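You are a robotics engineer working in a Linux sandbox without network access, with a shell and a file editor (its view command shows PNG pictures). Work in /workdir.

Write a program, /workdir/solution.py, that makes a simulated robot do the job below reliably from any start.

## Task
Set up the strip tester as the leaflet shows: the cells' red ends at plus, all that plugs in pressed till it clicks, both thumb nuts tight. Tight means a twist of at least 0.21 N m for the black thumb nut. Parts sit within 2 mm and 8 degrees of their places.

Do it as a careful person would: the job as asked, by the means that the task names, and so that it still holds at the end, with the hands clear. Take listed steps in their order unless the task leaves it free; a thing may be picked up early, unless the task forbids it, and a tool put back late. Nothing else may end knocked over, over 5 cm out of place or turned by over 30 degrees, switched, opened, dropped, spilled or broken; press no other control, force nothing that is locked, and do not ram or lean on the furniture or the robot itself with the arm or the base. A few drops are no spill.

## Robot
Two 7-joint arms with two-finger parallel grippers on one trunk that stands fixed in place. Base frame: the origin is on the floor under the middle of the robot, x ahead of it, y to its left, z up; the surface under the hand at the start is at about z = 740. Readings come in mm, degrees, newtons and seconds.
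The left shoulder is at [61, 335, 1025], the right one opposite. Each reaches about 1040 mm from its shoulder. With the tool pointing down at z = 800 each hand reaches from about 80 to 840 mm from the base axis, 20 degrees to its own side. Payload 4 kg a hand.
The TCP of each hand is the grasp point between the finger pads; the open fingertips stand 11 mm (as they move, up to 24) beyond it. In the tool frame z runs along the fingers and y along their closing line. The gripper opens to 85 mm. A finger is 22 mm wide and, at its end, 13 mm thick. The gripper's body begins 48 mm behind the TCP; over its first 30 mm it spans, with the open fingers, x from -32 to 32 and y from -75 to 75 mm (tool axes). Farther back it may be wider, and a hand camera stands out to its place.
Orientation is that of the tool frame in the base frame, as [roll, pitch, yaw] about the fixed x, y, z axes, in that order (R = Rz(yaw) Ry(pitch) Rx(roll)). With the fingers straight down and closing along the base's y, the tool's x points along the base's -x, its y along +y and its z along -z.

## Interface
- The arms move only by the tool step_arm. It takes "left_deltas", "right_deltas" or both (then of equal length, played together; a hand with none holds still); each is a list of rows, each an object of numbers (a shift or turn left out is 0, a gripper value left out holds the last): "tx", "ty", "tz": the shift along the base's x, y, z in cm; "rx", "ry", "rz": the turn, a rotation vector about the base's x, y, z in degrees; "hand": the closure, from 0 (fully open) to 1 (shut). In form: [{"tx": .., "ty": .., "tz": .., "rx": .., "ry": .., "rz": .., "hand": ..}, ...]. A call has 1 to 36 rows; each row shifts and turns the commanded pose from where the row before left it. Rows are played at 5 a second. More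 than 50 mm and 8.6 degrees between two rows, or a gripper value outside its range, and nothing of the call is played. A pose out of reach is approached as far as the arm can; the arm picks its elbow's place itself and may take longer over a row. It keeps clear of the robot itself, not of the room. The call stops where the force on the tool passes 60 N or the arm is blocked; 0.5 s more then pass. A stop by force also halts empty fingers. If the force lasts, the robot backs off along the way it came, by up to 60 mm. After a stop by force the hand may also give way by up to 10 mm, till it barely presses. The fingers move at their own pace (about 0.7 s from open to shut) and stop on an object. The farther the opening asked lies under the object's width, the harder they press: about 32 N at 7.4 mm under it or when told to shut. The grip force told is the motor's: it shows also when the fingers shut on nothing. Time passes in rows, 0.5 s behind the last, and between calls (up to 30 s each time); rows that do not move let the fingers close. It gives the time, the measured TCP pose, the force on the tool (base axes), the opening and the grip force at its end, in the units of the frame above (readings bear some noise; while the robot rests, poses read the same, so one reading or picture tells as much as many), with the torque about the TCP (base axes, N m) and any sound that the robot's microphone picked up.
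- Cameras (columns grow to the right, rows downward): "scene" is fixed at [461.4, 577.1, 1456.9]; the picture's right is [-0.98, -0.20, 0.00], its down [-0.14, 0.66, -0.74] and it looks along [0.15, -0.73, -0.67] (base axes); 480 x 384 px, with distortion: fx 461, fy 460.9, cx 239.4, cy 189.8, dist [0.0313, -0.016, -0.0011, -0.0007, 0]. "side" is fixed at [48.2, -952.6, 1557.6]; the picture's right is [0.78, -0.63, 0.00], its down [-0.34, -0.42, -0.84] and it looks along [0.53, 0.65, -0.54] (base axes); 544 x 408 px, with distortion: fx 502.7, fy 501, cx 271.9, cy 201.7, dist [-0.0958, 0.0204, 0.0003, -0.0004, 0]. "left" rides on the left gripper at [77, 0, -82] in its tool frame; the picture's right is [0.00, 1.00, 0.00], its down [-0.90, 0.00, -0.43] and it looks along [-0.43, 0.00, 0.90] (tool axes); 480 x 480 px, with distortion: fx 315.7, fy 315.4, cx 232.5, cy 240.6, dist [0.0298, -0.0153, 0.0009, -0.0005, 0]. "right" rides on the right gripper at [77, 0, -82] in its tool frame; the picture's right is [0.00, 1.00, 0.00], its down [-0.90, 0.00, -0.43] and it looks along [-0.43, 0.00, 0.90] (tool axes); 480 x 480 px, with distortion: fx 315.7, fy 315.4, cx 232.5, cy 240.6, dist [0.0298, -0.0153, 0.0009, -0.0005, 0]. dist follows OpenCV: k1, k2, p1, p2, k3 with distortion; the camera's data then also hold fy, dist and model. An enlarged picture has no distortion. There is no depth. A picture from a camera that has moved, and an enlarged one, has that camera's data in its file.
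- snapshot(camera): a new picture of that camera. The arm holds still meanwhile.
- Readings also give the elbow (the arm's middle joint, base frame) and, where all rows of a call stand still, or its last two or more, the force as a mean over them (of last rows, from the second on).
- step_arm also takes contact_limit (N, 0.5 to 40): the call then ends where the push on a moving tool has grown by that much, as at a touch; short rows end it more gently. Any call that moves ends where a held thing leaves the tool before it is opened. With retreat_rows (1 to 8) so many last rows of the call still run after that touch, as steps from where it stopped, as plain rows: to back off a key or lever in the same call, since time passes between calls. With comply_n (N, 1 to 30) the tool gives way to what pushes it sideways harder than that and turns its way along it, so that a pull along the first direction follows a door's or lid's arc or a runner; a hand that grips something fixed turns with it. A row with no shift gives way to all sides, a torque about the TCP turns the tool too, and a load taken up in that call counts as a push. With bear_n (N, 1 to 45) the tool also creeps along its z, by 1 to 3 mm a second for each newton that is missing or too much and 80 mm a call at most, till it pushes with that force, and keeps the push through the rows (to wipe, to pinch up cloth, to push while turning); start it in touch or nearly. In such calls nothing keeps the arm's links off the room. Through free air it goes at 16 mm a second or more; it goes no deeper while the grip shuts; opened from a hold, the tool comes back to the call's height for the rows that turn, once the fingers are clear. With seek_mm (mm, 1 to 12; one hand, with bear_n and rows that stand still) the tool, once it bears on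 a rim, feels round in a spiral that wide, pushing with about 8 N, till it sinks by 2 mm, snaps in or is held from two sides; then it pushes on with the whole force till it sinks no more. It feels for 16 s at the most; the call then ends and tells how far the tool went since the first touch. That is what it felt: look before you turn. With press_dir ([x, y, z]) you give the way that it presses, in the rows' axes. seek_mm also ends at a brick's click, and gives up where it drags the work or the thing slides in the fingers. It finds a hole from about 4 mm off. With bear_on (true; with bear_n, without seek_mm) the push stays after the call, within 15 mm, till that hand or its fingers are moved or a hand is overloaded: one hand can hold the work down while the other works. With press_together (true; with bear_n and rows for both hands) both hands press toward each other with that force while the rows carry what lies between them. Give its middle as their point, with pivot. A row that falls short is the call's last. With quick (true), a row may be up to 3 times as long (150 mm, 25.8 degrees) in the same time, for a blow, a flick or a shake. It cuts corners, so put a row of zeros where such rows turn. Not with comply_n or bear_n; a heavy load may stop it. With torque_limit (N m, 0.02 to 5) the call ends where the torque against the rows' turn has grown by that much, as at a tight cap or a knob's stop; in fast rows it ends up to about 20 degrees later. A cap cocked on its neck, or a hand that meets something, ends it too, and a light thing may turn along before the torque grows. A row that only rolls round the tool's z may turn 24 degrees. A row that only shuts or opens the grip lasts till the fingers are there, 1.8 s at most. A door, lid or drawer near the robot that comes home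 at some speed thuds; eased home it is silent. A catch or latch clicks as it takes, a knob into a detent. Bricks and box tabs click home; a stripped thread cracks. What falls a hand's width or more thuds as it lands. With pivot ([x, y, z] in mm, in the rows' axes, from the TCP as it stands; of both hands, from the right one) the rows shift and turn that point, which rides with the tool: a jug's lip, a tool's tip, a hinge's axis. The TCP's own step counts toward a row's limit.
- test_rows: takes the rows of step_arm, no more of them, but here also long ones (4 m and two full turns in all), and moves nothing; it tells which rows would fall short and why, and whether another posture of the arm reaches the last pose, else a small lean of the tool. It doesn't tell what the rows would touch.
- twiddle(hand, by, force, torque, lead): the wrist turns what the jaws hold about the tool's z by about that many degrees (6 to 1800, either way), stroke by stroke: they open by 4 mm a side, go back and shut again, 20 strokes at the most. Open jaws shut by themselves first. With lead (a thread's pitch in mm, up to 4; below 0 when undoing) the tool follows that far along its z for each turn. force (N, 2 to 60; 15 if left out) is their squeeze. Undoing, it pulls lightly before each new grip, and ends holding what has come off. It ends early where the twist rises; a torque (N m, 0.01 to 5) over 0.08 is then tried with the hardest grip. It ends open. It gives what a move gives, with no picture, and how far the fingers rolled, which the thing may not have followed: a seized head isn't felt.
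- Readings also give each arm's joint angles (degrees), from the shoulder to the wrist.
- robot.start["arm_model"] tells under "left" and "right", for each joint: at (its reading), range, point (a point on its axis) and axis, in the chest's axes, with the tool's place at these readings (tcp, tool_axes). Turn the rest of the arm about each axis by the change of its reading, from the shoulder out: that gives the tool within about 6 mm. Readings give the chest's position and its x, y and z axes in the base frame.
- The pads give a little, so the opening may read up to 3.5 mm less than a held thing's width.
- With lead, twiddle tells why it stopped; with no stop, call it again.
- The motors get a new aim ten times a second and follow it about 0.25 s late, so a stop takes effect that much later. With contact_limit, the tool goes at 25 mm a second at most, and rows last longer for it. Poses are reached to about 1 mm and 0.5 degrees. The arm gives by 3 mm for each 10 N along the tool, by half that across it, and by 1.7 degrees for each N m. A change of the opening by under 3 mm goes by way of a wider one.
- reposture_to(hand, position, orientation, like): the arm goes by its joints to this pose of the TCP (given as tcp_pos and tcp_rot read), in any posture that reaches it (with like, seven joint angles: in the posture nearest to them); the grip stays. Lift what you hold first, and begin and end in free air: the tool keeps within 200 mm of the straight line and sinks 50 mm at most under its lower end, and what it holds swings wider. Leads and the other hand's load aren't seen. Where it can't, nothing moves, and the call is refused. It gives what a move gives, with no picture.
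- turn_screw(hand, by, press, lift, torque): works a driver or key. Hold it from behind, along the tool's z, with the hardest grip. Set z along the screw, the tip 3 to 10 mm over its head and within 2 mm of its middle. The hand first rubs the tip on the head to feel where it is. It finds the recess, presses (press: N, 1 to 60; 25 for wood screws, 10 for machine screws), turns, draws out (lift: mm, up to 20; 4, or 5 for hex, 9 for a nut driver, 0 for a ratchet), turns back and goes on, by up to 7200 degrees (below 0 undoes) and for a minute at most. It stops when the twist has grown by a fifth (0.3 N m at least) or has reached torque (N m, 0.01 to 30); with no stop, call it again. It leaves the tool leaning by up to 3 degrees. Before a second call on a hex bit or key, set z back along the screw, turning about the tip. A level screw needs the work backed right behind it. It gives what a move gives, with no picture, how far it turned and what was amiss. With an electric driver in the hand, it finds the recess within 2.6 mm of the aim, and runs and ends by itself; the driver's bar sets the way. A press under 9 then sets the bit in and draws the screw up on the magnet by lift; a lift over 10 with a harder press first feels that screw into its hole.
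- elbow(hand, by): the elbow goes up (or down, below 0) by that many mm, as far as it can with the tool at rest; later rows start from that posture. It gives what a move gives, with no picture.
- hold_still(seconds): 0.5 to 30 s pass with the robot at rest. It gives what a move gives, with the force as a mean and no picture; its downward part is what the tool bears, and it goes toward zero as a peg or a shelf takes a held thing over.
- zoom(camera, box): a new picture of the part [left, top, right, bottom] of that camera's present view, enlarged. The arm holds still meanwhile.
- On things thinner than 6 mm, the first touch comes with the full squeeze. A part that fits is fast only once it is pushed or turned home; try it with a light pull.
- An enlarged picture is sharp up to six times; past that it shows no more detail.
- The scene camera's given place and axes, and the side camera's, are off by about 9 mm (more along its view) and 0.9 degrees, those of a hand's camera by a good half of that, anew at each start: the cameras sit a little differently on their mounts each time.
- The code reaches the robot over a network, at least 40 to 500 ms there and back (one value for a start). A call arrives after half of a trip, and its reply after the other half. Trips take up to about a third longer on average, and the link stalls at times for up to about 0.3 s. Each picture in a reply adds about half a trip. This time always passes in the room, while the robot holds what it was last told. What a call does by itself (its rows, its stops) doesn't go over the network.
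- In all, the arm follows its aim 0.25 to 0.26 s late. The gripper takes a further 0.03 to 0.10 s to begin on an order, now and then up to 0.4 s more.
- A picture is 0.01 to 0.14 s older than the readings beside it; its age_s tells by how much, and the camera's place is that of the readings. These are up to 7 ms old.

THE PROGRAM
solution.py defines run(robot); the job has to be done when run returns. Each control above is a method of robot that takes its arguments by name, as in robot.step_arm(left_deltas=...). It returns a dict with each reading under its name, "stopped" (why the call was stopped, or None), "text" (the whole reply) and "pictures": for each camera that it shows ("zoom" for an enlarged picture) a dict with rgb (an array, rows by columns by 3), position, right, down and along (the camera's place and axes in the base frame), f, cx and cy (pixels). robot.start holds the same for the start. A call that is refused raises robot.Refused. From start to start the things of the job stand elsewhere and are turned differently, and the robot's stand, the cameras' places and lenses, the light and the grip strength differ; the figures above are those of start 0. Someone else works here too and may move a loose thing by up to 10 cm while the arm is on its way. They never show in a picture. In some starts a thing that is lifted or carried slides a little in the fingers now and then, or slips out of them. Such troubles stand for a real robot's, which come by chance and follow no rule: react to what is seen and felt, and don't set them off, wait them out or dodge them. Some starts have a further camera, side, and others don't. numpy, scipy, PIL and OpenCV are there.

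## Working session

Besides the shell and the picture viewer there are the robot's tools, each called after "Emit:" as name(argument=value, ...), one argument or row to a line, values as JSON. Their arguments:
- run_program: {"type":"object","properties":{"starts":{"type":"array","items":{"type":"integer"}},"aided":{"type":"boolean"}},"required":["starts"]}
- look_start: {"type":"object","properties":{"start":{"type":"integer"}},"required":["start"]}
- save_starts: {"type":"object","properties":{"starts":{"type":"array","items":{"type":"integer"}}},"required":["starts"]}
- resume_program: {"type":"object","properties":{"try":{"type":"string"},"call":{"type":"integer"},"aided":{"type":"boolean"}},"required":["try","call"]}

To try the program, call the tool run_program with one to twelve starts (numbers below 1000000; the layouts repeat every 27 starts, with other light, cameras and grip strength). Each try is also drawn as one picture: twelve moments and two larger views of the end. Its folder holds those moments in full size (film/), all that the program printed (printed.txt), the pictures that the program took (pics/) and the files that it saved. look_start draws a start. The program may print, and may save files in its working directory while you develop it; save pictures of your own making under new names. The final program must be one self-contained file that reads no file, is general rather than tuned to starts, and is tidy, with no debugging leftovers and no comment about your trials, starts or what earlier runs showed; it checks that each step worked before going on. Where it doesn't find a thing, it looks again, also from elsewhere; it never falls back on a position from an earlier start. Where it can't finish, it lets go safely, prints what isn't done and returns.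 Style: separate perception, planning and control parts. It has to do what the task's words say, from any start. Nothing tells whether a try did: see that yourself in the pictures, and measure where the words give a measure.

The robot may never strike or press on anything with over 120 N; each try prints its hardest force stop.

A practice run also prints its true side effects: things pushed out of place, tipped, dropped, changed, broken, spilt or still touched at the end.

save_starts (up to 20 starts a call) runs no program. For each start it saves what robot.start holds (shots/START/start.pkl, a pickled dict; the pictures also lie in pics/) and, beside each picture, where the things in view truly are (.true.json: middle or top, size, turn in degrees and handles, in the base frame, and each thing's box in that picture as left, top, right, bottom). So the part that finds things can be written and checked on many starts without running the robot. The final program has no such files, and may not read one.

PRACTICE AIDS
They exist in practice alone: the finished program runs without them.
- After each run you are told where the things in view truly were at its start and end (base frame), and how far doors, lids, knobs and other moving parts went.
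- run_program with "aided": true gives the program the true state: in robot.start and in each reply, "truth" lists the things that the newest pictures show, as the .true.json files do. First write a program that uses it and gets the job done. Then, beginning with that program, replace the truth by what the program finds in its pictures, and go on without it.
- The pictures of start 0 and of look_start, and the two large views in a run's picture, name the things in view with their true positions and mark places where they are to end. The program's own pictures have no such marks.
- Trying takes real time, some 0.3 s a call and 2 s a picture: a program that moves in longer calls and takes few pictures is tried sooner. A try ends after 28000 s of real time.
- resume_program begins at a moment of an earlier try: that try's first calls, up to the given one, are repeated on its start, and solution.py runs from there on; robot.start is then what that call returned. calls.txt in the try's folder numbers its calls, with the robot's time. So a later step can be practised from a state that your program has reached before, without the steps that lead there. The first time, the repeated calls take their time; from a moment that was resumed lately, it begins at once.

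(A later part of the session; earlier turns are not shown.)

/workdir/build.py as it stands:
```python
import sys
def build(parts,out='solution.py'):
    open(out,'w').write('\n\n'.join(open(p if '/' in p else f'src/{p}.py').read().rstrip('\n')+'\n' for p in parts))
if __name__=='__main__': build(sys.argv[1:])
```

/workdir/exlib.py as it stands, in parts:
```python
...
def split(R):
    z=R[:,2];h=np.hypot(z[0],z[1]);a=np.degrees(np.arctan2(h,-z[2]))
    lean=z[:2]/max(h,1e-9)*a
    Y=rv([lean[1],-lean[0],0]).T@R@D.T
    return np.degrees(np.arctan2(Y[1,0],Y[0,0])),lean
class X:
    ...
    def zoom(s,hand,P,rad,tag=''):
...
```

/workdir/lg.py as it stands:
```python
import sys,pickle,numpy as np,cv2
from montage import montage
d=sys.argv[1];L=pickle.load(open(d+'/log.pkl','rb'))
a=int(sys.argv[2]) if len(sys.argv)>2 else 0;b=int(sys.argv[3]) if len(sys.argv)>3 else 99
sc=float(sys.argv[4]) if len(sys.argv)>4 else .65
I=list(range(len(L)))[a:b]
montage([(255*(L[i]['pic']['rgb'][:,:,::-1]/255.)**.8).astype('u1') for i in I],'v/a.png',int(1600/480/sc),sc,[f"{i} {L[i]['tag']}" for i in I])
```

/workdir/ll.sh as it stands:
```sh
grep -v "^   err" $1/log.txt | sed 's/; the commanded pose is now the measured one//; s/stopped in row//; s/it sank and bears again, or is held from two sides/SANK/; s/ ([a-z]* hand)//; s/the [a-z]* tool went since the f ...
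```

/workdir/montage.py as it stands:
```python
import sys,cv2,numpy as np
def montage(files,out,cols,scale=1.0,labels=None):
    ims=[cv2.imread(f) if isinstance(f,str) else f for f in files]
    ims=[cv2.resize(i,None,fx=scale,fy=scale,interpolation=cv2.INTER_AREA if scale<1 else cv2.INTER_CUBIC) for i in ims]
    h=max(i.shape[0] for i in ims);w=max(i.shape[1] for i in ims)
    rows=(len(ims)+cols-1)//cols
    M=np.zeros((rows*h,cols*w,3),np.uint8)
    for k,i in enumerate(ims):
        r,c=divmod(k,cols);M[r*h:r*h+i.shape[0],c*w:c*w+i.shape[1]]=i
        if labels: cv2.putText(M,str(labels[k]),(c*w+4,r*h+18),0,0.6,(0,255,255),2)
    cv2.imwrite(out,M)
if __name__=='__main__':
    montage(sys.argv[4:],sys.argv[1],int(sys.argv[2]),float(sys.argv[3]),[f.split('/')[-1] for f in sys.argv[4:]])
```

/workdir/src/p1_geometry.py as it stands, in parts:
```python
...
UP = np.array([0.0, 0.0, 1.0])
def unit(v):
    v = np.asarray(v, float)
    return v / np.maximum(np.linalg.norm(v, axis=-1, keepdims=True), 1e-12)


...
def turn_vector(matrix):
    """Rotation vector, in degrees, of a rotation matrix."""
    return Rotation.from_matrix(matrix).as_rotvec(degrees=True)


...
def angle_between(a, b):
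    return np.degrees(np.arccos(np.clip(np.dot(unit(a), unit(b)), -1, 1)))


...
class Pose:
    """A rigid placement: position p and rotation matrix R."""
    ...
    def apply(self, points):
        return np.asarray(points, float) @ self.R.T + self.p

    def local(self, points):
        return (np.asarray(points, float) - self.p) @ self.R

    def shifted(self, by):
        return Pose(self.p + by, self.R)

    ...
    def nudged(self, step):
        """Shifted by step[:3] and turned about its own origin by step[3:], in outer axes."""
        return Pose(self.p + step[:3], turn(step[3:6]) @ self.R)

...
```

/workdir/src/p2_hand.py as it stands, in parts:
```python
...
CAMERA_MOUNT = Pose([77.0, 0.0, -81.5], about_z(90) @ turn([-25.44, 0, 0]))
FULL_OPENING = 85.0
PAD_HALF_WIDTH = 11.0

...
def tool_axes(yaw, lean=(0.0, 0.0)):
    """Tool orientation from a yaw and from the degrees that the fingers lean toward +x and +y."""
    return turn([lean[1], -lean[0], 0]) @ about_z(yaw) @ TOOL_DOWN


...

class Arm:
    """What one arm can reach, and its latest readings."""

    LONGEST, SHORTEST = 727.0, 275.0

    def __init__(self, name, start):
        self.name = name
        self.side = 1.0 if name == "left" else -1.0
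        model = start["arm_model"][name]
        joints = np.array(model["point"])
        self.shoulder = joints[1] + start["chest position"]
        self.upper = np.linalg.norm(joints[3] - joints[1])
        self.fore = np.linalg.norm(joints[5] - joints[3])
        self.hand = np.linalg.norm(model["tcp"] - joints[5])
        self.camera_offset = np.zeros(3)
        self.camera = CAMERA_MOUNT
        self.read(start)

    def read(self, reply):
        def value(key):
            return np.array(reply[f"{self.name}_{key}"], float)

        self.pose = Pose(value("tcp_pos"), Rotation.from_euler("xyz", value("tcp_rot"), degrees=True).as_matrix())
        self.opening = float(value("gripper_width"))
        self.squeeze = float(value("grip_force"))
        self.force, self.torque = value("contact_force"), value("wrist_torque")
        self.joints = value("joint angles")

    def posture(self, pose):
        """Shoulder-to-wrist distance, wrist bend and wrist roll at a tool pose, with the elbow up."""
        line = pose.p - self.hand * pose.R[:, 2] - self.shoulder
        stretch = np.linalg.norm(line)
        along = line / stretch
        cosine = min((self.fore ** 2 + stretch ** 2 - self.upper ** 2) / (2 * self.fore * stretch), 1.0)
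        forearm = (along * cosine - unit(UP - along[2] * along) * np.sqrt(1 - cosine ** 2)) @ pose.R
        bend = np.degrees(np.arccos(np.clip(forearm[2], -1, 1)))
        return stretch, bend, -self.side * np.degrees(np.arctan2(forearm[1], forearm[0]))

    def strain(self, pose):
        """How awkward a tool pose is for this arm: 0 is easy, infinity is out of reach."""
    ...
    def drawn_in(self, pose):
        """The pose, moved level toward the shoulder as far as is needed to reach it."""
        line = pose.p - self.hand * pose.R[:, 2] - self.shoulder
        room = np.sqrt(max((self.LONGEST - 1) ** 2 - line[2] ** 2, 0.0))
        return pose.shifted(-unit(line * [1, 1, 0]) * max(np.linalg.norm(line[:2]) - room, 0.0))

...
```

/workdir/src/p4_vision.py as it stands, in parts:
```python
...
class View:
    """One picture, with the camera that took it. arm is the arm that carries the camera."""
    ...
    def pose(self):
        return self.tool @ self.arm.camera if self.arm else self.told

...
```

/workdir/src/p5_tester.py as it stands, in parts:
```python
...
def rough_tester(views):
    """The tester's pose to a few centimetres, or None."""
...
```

```bash
cd /workdir; sh ll.sh runs/012_start4 300 | grep -v "^lift\|^open\|^hand\|^above"; python3 lg.py runs/012_start4 0 40 .55
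```

```text
spin 3 -57.4 [0.02, -0.01, -0.12] [-1. -3.2 0.8] None ['right_mean force: [-1.14, -1.96, 0.14]']
spin 3 -54.5 [-0.01, 0.05, -0.06] [ 0.2 -1.6 -0.1] None ['right_mean force: [-0.18, -0.73, 0.21]']
spin 3 -51.5 [0.0, -0.08, -0.03] [-2. -0.4 -0.4] None ['right_mean force: [-2.12, -0.26, 0.46]']
spin 3 -48.4 [-0.01, -0.01, -0.07] [ 0.6 -0.2 0.6] None ['right_mean force: [-0.14, -0.36, 0.05]']
spin 3 -45.2 [0.03, -0.06, -0.02] [-3.6 -0.8 0.3] None ['right_mean force: [-2.54, -0.86, 0.61]']
spin 3 -42.3 [-0.02, -0.01, -0.05] [ 0.7 -0.2 1.3] None ['right_mean force: [-0.23, 0.05, 0.04]']
spin 30 -11.9 [0.12, 0.01, -0.02] [-2.1 -0.6 0.6] None ['right_mean force: [-3.05, -0.86, 0.4]']
None t 508.4 r [659.7 -95. 842.8] -54.9 [-0. -0.] F [ 1.1 0.2 -0.9] w 27.6 32.3 7: the torque grew by the amount asked
spin -90 -54.9 [-0.16, 0.05, -0.02] [ 1.1 0.2 -0.9] 7: the torque grew by the amount asked
spin 0 -54.9 [-0.14, 0.14, -0.06] [1.7 0.1 0.2] None ['right_mean force: [1.31, 0.2, 0.09]']
spin -3 -57.6 [-0.07, 0.15, 0.06] [0.3 0.5 0.3] None ['right_mean force: [0.69, 0.18, 0.17]']
spin -3 -60.3 [0.01, -0.02, 0.2] [-0.1 0.5 0.3] None ['right_mean force: [-0.01, -0.29, 0.34]']
spin -3 -63.0 [0.08, -0.1, 0.17] [-0.4 0.4 0.5] None ['right_mean force: [-0.11, -0.65, 0.31]']
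spin -3 -66.1 [0.0, -0.09, 0.3] [-0.1 0.5 0.1] None ['right_mean force: [0.04, -0.28, 0.31]']
spin -3 -69.0 [-0.08, 0.07, 0.36] [0.4 0.4 1.3] None ['right_mean force: [0.14, -0.14, 0.13]']
spin -3 -71.9 [0.0, 0.12, 0.38] [ 0.6 -0.1 0.6] None ['right_mean force: [0.13, -0.37, 0.22]']
spin -3 -74.8 [0.03, -0.05, 0.44] [-0.4 -0.2 0. ] None ['right_mean force: [0.19, -0.4, 0.34]']
spin -3 -77.7 [-0.02, 0.03, 0.45] [ 1. 0.3 -0.7] None ['right_mean force: [0.13, 0.22, 0.06]']
spin -3 -80.9 [0.02, -0.04, 0.41] [ 0.2 -1.2 -0.7] None ['right_mean force: [0.18, -0.16, 0.13]']
spin -3 -84.1 [-0.04, 0.14, 0.33] [0.1 0.1 0.9] None ['right_mean force: [0.32, 0.34, 0.07]']
spin -3 -87.1 [-0.04, 0.03, 0.35] [0.9 0.4 0.9] None ['right_mean force: [-0.06, -0.45, 0.14]']
spin -3 -90.2 [-0.06, -0.04, 0.29] [-0.5 1.2 0.4] None ['right_mean force: [-0.49, -0.27, -0.18]']
spin -3 -93.1 [-0.01, 0.06, 0.26] [-0.7 -1. -0.5] None ['right_mean force: [-0.92, -0.17, -0.02]']
spin -3 -96.2 [0.04, 0.04, 0.17] [-1.3 -0.4 -0.3] None ['right_mean force: [-0.4, -0.08, -0.03]']
spin -3 -99.5 [0.01, 0.19, 0.13] [-2. 0.1 0. ] None ['right_mean force: [-2.64, -0.43, 0.33]']
spin -3 -102.5 [-0.01, 0.09, 0.09] [-1.8 -1.6 -0.6] None ['right_mean force: [-1.88, -1.82, 0.04]']
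spin -3 -105.3 [-0.02, 0.08, 0.15] [-4.1 -3. 0. ] None ['right_mean force: [-3.37, -2.8, 0.27]']
spin -3 -108.2 [-0.01, -0.09, 0.3] [-3.6 -2.7 -1.5] None ['right_mean force: [-3.47, -2.1, 0.1]']
spin -3 -111.0 [-0.11, 0.03, 0.28] [1.1 3.1 0.1] None ['right_mean force: [0.61, 0.32, 0.27]']
spin -3 -113.9 [-0.03, -0.06, 0.36] [ 0.2 1.8 -0.6] None ['right_mean force: [1.32, 2.25, -0.19]']
spin -3 -116.8 [0.01, -0.06, 0.42] [ 1.1 3.4 -0.5] None ['right_mean force: [1.32, 2.52, 0.1]']
spin -3 -119.9 [-0.11, -0.11, 0.36] [-1. 3.5 -0.2] None ['right_mean force: [-1.32, 3.6, 0.0]']
{'name': 'teal round cell', 'centre': [620.0, -185.0, 747.0], 'size': [50.0, 14.0, 14.0], 'yaw': 103.0, 'tilt': 0, 'foot_top_z': [740.0, 754.0]}
down cell t 553.9 r [ 620.3 -186.1 767.2] 102.9 [-0. 0.2] F [ 0.2 -0.4 0.4] w 24.5 0.0
shut t 555.1 r [ 620.2 -186.2 767. ] 102.9 [-0. 0.2] F [-0.4 -0.5 0.5] w 14.6 33.2
touch (want [581. 50. 803.6]) t 566.9 r [581.6 49.3 807.7] -90.0 [0.1 0.2] F [-0.4 0. -0.4] w 14.0 33.0 7: TOUCH
push t 568.4 r [581.5 49.3 807.7] -90.0 [0.1 0.2] F [-0.8 -1.4 1.8] w 14.0 33.2
push t 569.6 r [581.5 49.4 807.7] -90.0 [0.1 0.2] F [-1.1 -0.9 4.2] w 14.0 32.7
push t 570.8 r [581.5 49.4 807.4] -90.0 [0.1 0.2] F [-1.9 -2. 5.9] w 14.0 32.6
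push t 571.9 r [581.3 49.3 807.1] -90.0 [0.1 0.2] F [-1.9 -1.7 7.3] w 14.0 32.8
push t 573.1 r [581.3 49.6 804.4] -90.0 [0.1 0.2] F [-1.3 -2. 5.2] w 14.0 32.6 ['heard: snap']
push t 574.2 r [581.1 49.4 803.9] -90.0 [0.1 0.2] F [-1.7 -1.9 5.5] w 14.0 33.1
push t 575.4 r [581.1 49.4 803.4] -90.0 [0.2 0.2] F [-1.9 -1.4 7.9] w 14.0 32.7
push t 576.6 r [581.1 49.4 803.3] -90.0 [0.2 0.1] F [-1.5 -2.2 8.7] w 14.0 33.0
push t 577.7 r [581.2 49.5 803.1] -90.0 [ 0.1 -0. ] F [-4.8 -3.6 12.2] w 14.0 32.7
push t 578.9 r [581.3 49.5 803.1] -90.0 [ 0.1 -0. ] F [-5. -3.5 13.3] w 14.0 32.7
blob [ 413.3 -118.5 765. ] 108.434944 22.61028289794922 29.96257781982422
blob [ 412.9 -118.3 765. ] 108.43495 22.61028289794922 29.80446434020996
down relay t 593.1 r [ 413.2 -118.4 783.7] -161.3 [0.2 0.2] F [-0.4 0.8 -0.1] w 35.8 0.1
shut t 594.3 r [ 413.1 -118.4 783.8] -161.3 [0.2 0.2] F [-0.5 0.3 0.2] w 27.6 33.3
touch (want [581. -37. 818.9]) t 617.6 r [580.7 -36.5 824.3] -89.6 [0.2 0.3] F [-0.3 0.5 -0.1] w 27.6 32.7 5: TOUCH
push t 619.2 r [580.7 -36.3 824.4] -89.6 [0.2 0. ] F [0.4 2.6 1.5] w 27.6 32.8
push t 620.3 r [580.7 -36.3 824.4] -89.6 [0.2 0.1] F [-0.2 1.7 2.7] w 27.6 32.8
push t 621.5 r [580.7 -36.3 824.3] -89.6 [0.2 0. ] F [-1.8 0.6 6.4] w 27.6 33.0
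push t 622.7 r [580.9 -36.3 823.3] -89.6 [0.2 0. ] F [-2.3 1.3 7.3] w 27.6 33.0
push t 623.8 r [580.9 -36.3 823. ] -89.6 [0.2 0. ] F [-2.6 1.8 10.2] w 27.6 33.5
up t 626.6 r [580.8 -38.3 866.3] -89.6 [0.1 0. ] F [ 0.5 -0.6 -0.7] w 36.0 0.0
blob [ 534.3 -133.2 765. ] 87.61405 24.124897003173828 12.582831382751465
blob [ 534.5 -133. 765. ] 87.473885 24.18235969543457 12.601712226867676
down fuse t 637.0 r [ 534.7 -133.4 781.2] -2.6 [-0.2 0. ] F [-0.4 0.1 0.4] w 29.8 0.1
shut t 638.2 r [ 534.9 -133.2 781.7] -2.2 [-0.1 0.1] F [-0.4 0. 0.5] w 23.8 32.2
touch (want [581. -4. 816.3]) t 661.8 r [582. -3.8 821.9] -89.7 [-0.3 -0.4] F [ 0.6 -0.2 1. ] w 23.8 32.7 5: TOUCH
push t 663.3 r [582. -3.8 821.9] -89.7 [-0.3 -0.4] F [ 0.5 -0.1 2.8] w 23.8 32.6
push t 664.5 r [582. -3.8 821.9] -89.7 [-0.3 -0.4] F [-1.6 -0.1 5.3] w 23.8 32.8
push t 665.7 r [582. -3.8 821.8] -89.7 [-0.3 -0.4] F [-1.2 -1.6 7.3] w 23.8 32.7
push t 666.9 r [582. -3.8 821.5] -89.7 [-0.3 -0.5] F [-2.6 -1.5 10.1] w 23.8 32.8
up t 669.6 r [581.4 -4.3 865.7] -89.7 [-0.1 -0.3] F [ 0.2 0.4 -0.4] w 29.9 0.0
blob [ 461.2 -280.6 765. ] 90.0 19.0 19.25
blob [ 461.5 -280.6 765. ] 90.0 19.0 19.5
down red t 679.9 r [ 461.4 -281.4 776. ] -89.8 [0.1 0.3] F [-0.3 -0.4 -0.5] w 27.9 0.1
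shut t 681.1 r [ 461.4 -281.4 776.2] -89.8 [0.1 0.3] F [ 0.5 0.1 -0.1] w 19.0 32.8
touch (want [ 581. -107. 811.4]) t 703.7 r [ 581.2 -105.9 816.2] -90.0 [-0.3 0.2] F [0.1 0.6 0.9] w 19.0 32.3 5: TOUCH
push t 705.2 r [ 581.4 -106.2 816.2] -90.0 [-0.2 0.3] F [0.1 1.8 2.9] w 19.0 32.8
push t 706.4 r [ 581.3 -105.8 815.8] -90.0 [-0.2 0.3] F [-0.2 1.8 1.5] w 19.0 33.2
push t 707.6 r [ 581.3 -105.6 812.3] -90.0 [-0.4 0.3] F [-1. 2.5 1.9] w 19.0 32.6
push t 708.7 r [ 581. -105.2 811.2] -90.0 [-0.2 0.3] F [-0.8 3.1 1.4] w 19.0 33.0 ['heard: snap']
push t 709.8 r [ 581.1 -105.2 811.2] -90.0 [-0.2 0.3] F [-3.7 2.2 6.2] w 19.0 33.3
push t 711.0 r [ 581. -105.2 811.2] -90.0 [-0.1 0.3] F [-2.5 1.2 6.7] w 19.0 32.9
push t 712.2 r [ 581. -105.1 811.1] -90.0 [-0.1 0.2] F [-4.5 0.6 9.4] w 19.0 32.9
push t 713.4 r [ 581. -105.1 811.1] -90.0 [-0.1 0.2] F [-5.4 0.6 13. ] w 19.0 32.8
up t 716.3 r [ 582. -106.1 854.9] -90.1 [-0.1 0.2] F [-0.9 0. -0.1] w 28.2 0.2
```

View /workdir/v/a.png

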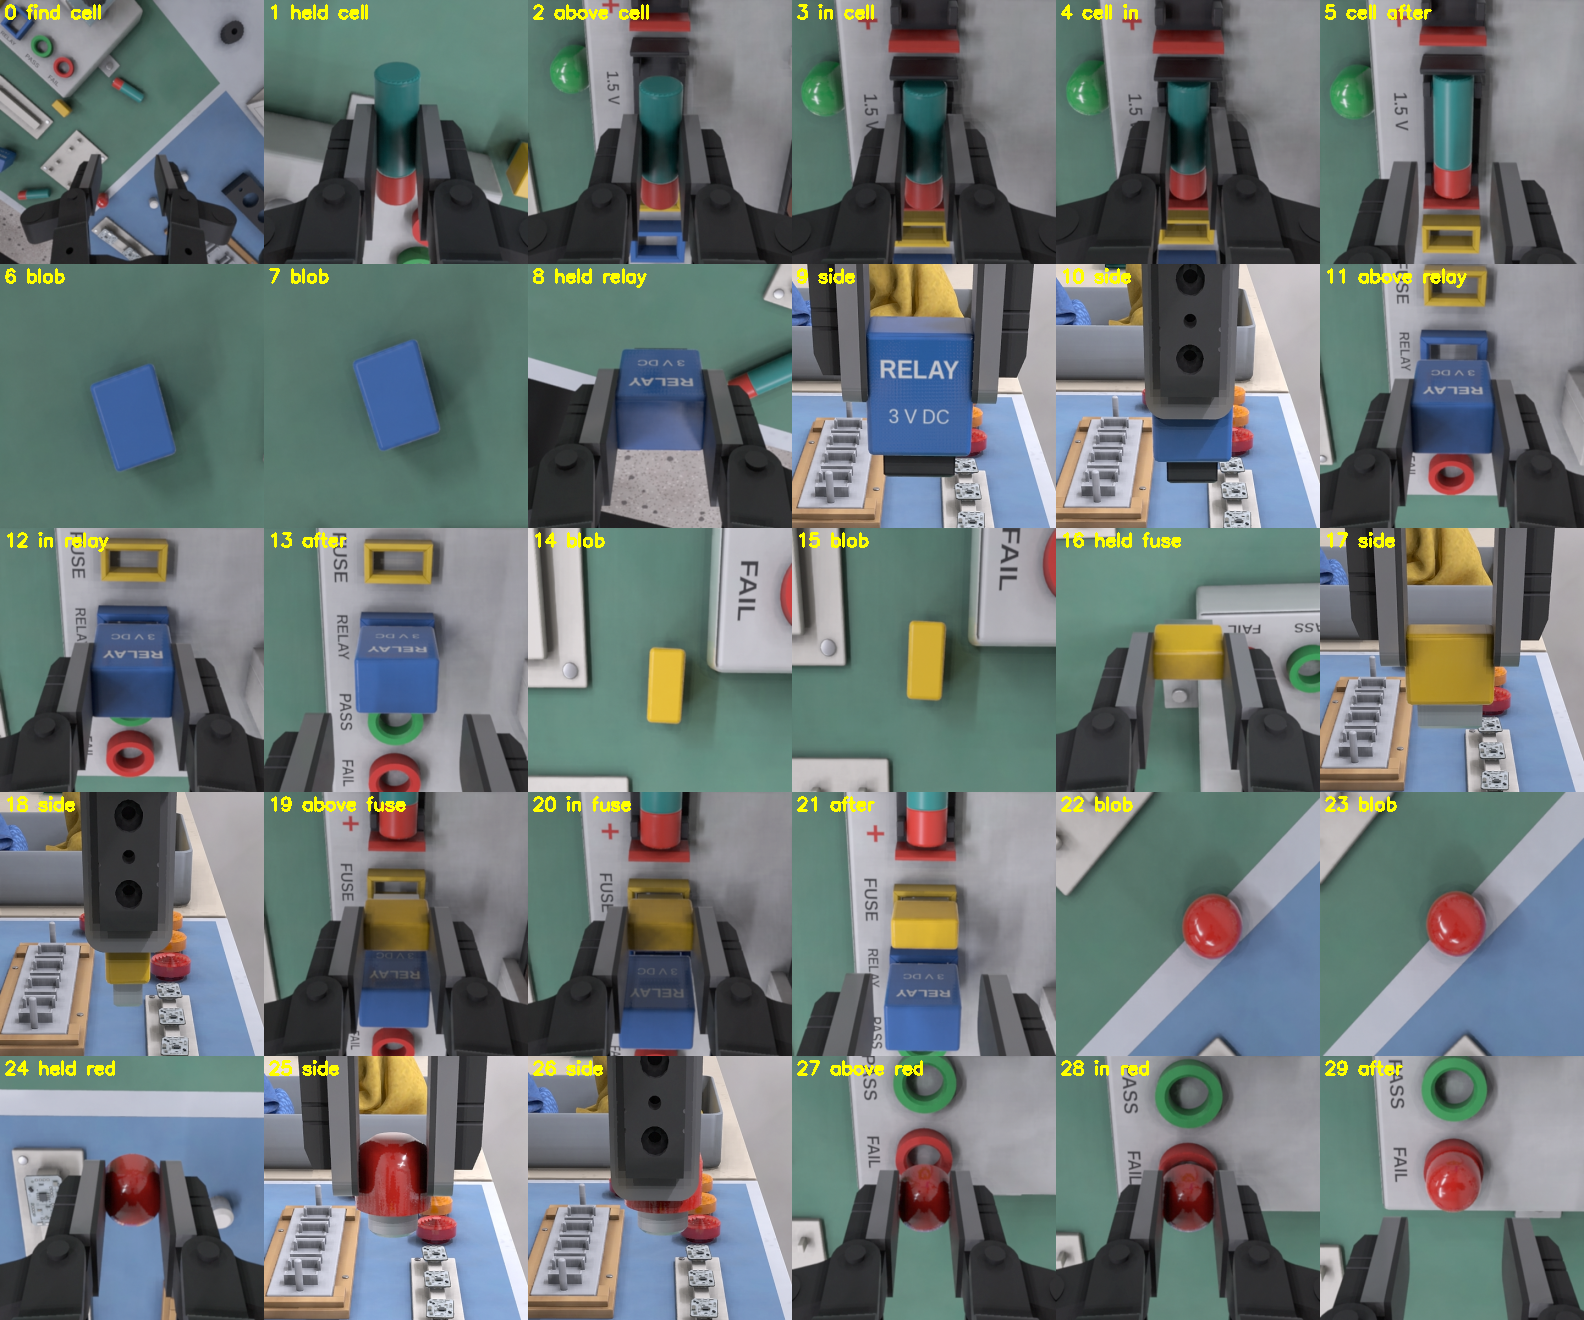

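```bash
cd /workdir && sh ll.sh runs/011_start4 300 | grep -A4 "down plate"; cat > src/p7_rig.py <<'E'
# ======================================================================================
# Control: motions and pictures
# ======================================================================================

class Rig:
    """Sends motions to the robot, takes pictures, and keeps the readings and the sounds heard."""

    def __init__(self, robot):
        self.robot = robot
        self.arms = [Arm(name, robot.start) for name in ("left", "right")]
        self.sounds = []

    def call(self, control, **arguments):
        reply = getattr(self.robot, control)(**arguments)
        for arm in self.arms:
            arm.read(reply)
        for line in reply["text"].splitlines():
            if line.startswith("heard:"):
                self.sounds += [sound.strip() for sound in line[6:].split(",")]
        return reply

    def follow(self, arm, poses, opening=None, **options):
        """Move through the poses, one row each. Gives why the motion was stopped, or None."""
        rows = [dict(zip(("tx", "ty", "tz", "rx", "ry", "rz"), map(float, [*(b.p - a.p) / 10, *turn_vector(b.R @ a.R.T)])))
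                for a, b in zip([arm.aim, *poses], poses)]
        if opening is not None:
            rows[0]["hand"] = float(np.clip(1 - opening / FULL_OPENING, 0, 1))
        for first in range(0, len(rows), 36):
            stopped = self.call("step_arm", **{f"{arm.name}_deltas": rows[first:first + 36]}, **options)["stopped"]
            if stopped:
                break
        arm.settle(None if stopped or "bear_n" in options else poses[-1])
        return stopped

    def glide(self, arm, goals, opening=None):
        """Move through free air by way of the goals."""
        path, roll = [arm.aim], arm.joints[6]
        for goal in goals:
            poses, roll = arm.glide(path[-1], goal, roll)
            path += [arm.drawn_in(pose) for pose in poses]
        return self.follow(arm, in_rows(path) + path[-1:], opening)

    def picture(self, arm, centre=None, radius=None):
        """A picture by a hand's camera: the whole view, or enlarged to a radius about a point."""
        corner, size = np.zeros(2), PICTURE_SIZE
        if centre is not None:
            seen = (arm.pose @ arm.camera).local(centre)
            size = int(np.clip(2 * arm.focal * radius / max(seen[2], 1.0), 80, PICTURE_SIZE))
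            corner = np.clip(seen[:2] / max(seen[2], 1.0) * arm.focal + arm.principal - size / 2, 0, PICTURE_SIZE - size)
        left, top = map(int, corner)
        return View(self.robot.zoom(camera=arm.name, box=[left, top, left + size, top + size])["pictures"]["zoom"], arm)
E
python3 - <<'E'
s=open('/workdir/src/p2_hand.py').read()
s=s.replace("FULL_OPENING = 85.0\n","PICTURE_SIZE = 480\nFULL_OPENING = 85.0\n")
s=s.replace("        self.read(start)\n","""        lens = start["pictures"][name]
        self.focal, self.principal = lens["f"], np.array([lens["cx"], lens["cy"]])
        self.read(start)
        self.aim = self.pose
""")
s=s.replace("    def posture(self, pose):",'''    def settle(self, aim):
        """Update where the tool is told to be, from the last row's pose if the rows ran to their end."""
        give = 0.15 * (self.force + self.pose.R[:, 2] * (self.force @ self.pose.R[:, 2]))
        felt = self.pose.shifted(-give * (np.linalg.norm(self.force) > 3))
        if aim is None or np.linalg.norm(aim.p - felt.p) > 3 or np.linalg.norm(turn_vector(aim.R @ felt.R.T)) > 1.5:
            self.aim = felt
        else:
            self.aim = aim.nudged(0.4 * np.r_[felt.p - aim.p, turn_vector(felt.R @ aim.R.T)])

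    @property
    def swivel(self):
        """Degrees that the elbow stands turned away from its highest place."""
        along = unit(self.pose.p - self.hand * self.pose.R[:, 2] - self.shoulder)
        elbow = self.elbow - self.shoulder
        return angle_between(elbow - (elbow @ along) * along, UP - along[2] * along)

    def posture(self, pose):''')
s=s.replace('''self.joints = value("joint angles")''','''self.joints, self.elbow = value("joint angles"), value("elbow")''')
s=s.replace("class Arm:",'''def in_rows(path, stride=46.0, swing=8.2):
    """The poses after the first, with more put between them where one row would be too long."""
    poses = []
    for a, b in zip(path, path[1:]):
        step = np.r_[b.p - a.p, turn_vector(b.R @ a.R.T)]
        count = int(max(np.linalg.norm(step[:3]) / stride, np.linalg.norm(step[3:]) / swing)) + 1
        poses += [a.nudged(step * k / count) for k in range(1, count + 1)]
    return poses


class Arm:''')
open('/workdir/src/p2_hand.py','w').write(s)
E
cat > src/x_survey.py <<'E'
import pickle,time
def run(robot):
    rig=Rig(robot);log=[];f=open('log.txt','w');np.set_printoptions(suppress=True,precision=1,linewidth=200)
    T=rough_tester([View(p) for p in robot.start['pictures'].values()])
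    park=lambda a:Pose([380,a.side*470,1030],tool_axes(a.side*70))
    def shot(arm,tag,*a):
        v=rig.picture(arm,*a);log.append(dict(tag=tag,hand=arm.name,p=arm.pose.p,R=arm.pose.R,w=arm.opening,pic=dict(rgb=v.rgb,position=v.told.p,right=v.told.R[:,0],down=v.told.R[:,1],along=v.told.R[:,2],f=v.focal[0],cx=v.centre[0],cy=v.centre[1])))
        print(arm.name,arm.pose.p,np.round(arm.posture(arm.pose)),arm.joints,round(arm.swivel),v.told_tool.p-arm.pose.p,file=f)
    rig.glide(rig.arms[1],[park(rig.arms[1])])
    for arm in rig.arms:
        s=arm.side
        for eye,yaw,lean in [((-225,y,306),25,0) for y in(270,160,50)]+[((-10,130,230),90,0)]+[((10,y,306),165,20) for y in(50,160,270)]:
            R=tool_axes(s*yaw,(lean,0));g=Pose(T.apply([eye[0],s*eye[1],eye[2]])-R@CAMERA_MOUNT.p,R)
            if yaw==90:
                for l in range(0,40,4):
                    R=tool_axes(s*yaw,(l,0));g=Pose(T.apply([0,-10,0])-240*R@[-.3,0,.954]-R@CAMERA_MOUNT.p,R)
                    if arm.strain(g)<1:break
            st=rig.glide(arm,[g])
            if st:print(st,file=f)
            if yaw==90: shot(arm,'cal',T.apply([0,-20,0]),130)
            else: shot(arm,'survey')
        rig.glide(arm,[park(arm)])
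        print('park',arm.joints,round(arm.swivel),file=f)
        if arm.swivel>25:
            r=rig.call('elbow',hand=arm.name,by=200);print('elbow',arm.joints,round(arm.swivel),r['t'],r['text'][-200:],file=f);arm.settle(None)
    pickle.dump(log,open('log.pkl','wb'));f.close()
E
python3 build.py p0_head p1_geometry p2_hand p3_kit p4_vision p5_tester p7_rig x_survey
```

```text
down plate t 320.8 l [485.4 150.4 769.6] 90.7 [ 0.1 -0.2] F [0.2 1.1 0.1] w 58.3 0.0
shut t 322.5 l [485.5 150.4 769.8] 91.2 [ 0.1 -0.2] F [-0.5 0.8 -0.4] w 48.0 32.4
lift t 324.6 l [484.3 150.8 839.7] 91.2 [ 0.2 -0.2] F [-0.1 0.1 0.1] w 0.2 25.9 3: the held thing left the tool
above plate t 329.3 l [658.3 9.7 856.8] 89.9 [0.1 0.3] F [0.8 0.6 0.5] w 0.2 26.1
touch (want [659. 10. 825.3]) t 332.2 l [658.8 8.7 831.5] 89.9 [0.1 0.3] F [ 0.9 -1.3 1.7] w 0.2 23.4 9: TOUCH
```

Emit:
run_program(
  starts=[33,38],
)

```text
start 33: the program ran to its end; ended at 39 s after 31 calls; force stops 0; side effects: none; picture: runs/013_start33/film.png
truly, at the start (base frame, mm): white end stop middle [433.0, 72.0, 756.0], turned 7.0 degrees; spacer sleeve middle [536.0, -378.0, 756.0], turned -110.0 degrees; white end stop middle [542.0, 81.0, 756.0], turned 173.0 degrees; spacer sleeve middle [263.0, -216.0, 756.0], turned -22.0 degrees; sample strip middle [335.0, -215.0, 755.0], turned -90.0 degrees; clear press plate middle [335.0, 0.0, 756.0], turned -90.0 degrees; brown probe block middle [300.0, 150.0, 752.0], turned -105.0 degrees; brown probe block middle [241.0, 36.0, 752.0], turned -3.0 degrees; brown probe block middle [442.0, 175.0, 752.0], turned -99.0 degrees; brown probe block middle [256.0, -175.0, 752.0], turned -63.0 degrees; brown probe block middle [405.0, 133.0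, 752.0], turned 97.0 degrees; brown probe block middle [266.0, -281.0, 752.0], turned -102.0 degrees; black thumb nut middle [565.0, -300.0, 747.0], turned -37.0 degrees; black thumb nut middle [410.0, -392.0, 747.0], turned -153.0 degrees; teal round cell middle [300.0, -355.0, 751.0], turned -90.0 degrees; teal round cell middle [350.0, -355.0, 751.0], turned -90.0 degrees
truly, at the end (base frame, mm): white end stop middle [433.0, 72.0, 756.0], turned 7.0 degrees; spacer sleeve middle [536.0, -378.0, 756.0], turned -110.0 degrees; white end stop middle [542.0, 81.0, 756.0], turned 173.0 degrees; spacer sleeve middle [263.0, -216.0, 756.0], turned -22.0 degrees; sample strip middle [335.0, -215.0, 755.0], turned -90.0 degrees; clear press plate middle [335.0, 0.0, 756.0], turned -90.0 degrees; brown probe block middle [300.0, 150.0, 752.0], turned -105.0 degrees; brown probe block middle [241.0, 36.0, 752.0], turned -3.0 degrees; brown probe block middle [442.0, 175.0, 752.0], turned -99.0 degrees; brown probe block middle [256.0, -175.0, 752.0], turned -63.0 degrees; brown probe block middle [405.0, 133.0, 752.0], turned 97.0 degrees; brown probe block middle [266.0, -281.0, 752.0], turned -102.0 degrees; black thumb nut middle [565.0, -300.0, 747.0], turned -37.0 degrees; black thumb nut middle [410.0, -392.0, 747.0], turned -153.0 degrees; teal round cell middle [300.0, -355.0, 751.0], turned -90.0 degrees; teal round cell middle [350.0, -355.0, 751.0], turned -90.0 degrees

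start 38: the program ran to its end; ended at 46 s after 31 calls; force stops 0; side effects: none; picture: runs/013_start38/film.png
truly, at the start (base frame, mm): white end stop middle [712.0, 131.0, 756.0], turned -176.0 degrees; spacer sleeve middle [485.0, -198.0, 756.0], turned -76.0 degrees; white end stop middle [945.0, 147.0, 756.0], turned -44.0 degrees; spacer sleeve middle [797.0, -286.0, 756.0], turned 57.0 degrees; sample strip middle [564.0, -131.0, 753.0], turned -5.0 degrees; clear press plate middle [585.0, 61.0, 756.0], turned -91.0 degrees; brown probe block middle [492.0, 135.0, 752.0], turned 122.0 degrees; brown probe block middle [499.0, -54.0, 752.0], turned -59.0 degrees; brown probe block middle [635.0, 11.0, 752.0], turned -179.0 degrees; brown probe block middle [523.0, 33.0, 752.0], turned 8.0 degrees; brown probe block middle [631.0, -188.0, 752.0], turned -71.0 degrees; brown probe block middle [462.0, -103.0, 752.0], turned 143.0 degrees; black thumb nut middle [751.0, -331.0, 747.0], turned 85.0 degrees; black thumb nut middle [692.0, -288.0, 747.0], turned 100.0 degrees; teal round cell middle [491.0, -317.0, 747.0], turned -123.0 degrees; teal round cell middle [600.0, -305.0, 751.0], turned -90.0 degrees
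truly, at the end (base frame, mm): white end stop middle [712.0, 131.0, 756.0], turned -176.0 degrees; spacer sleeve middle [485.0, -198.0, 756.0], turned -76.0 degrees; white end stop middle [945.0, 147.0, 756.0], turned -44.0 degrees; spacer sleeve middle [797.0, -286.0, 756.0], turned 57.0 degrees; sample strip middle [564.0, -131.0, 753.0], turned -5.0 degrees; clear press plate middle [585.0, 61.0, 756.0], turned -91.0 degrees; brown probe block middle [492.0, 135.0, 752.0], turned 122.0 degrees; brown probe block middle [499.0, -54.0, 752.0], turned -59.0 degrees; brown probe block middle [635.0, 11.0, 752.0], turned -179.0 degrees; brown probe block middle [523.0, 33.0, 752.0], turned 8.0 degrees; brown probe block middle [631.0, -188.0, 752.0], turned -71.0 degrees; brown probe block middle [462.0, -103.0, 752.0], turned 143.0 degrees; black thumb nut middle [751.0, -331.0, 747.0], turned 85.0 degrees; black thumb nut middle [692.0, -288.0, 747.0], turned 100.0 degrees; teal round cell middle [491.0, -317.0, 747.0], turned -123.0 degrees; teal round cell middle [600.0, -305.0, 751.0], turned -90.0 degrees
```

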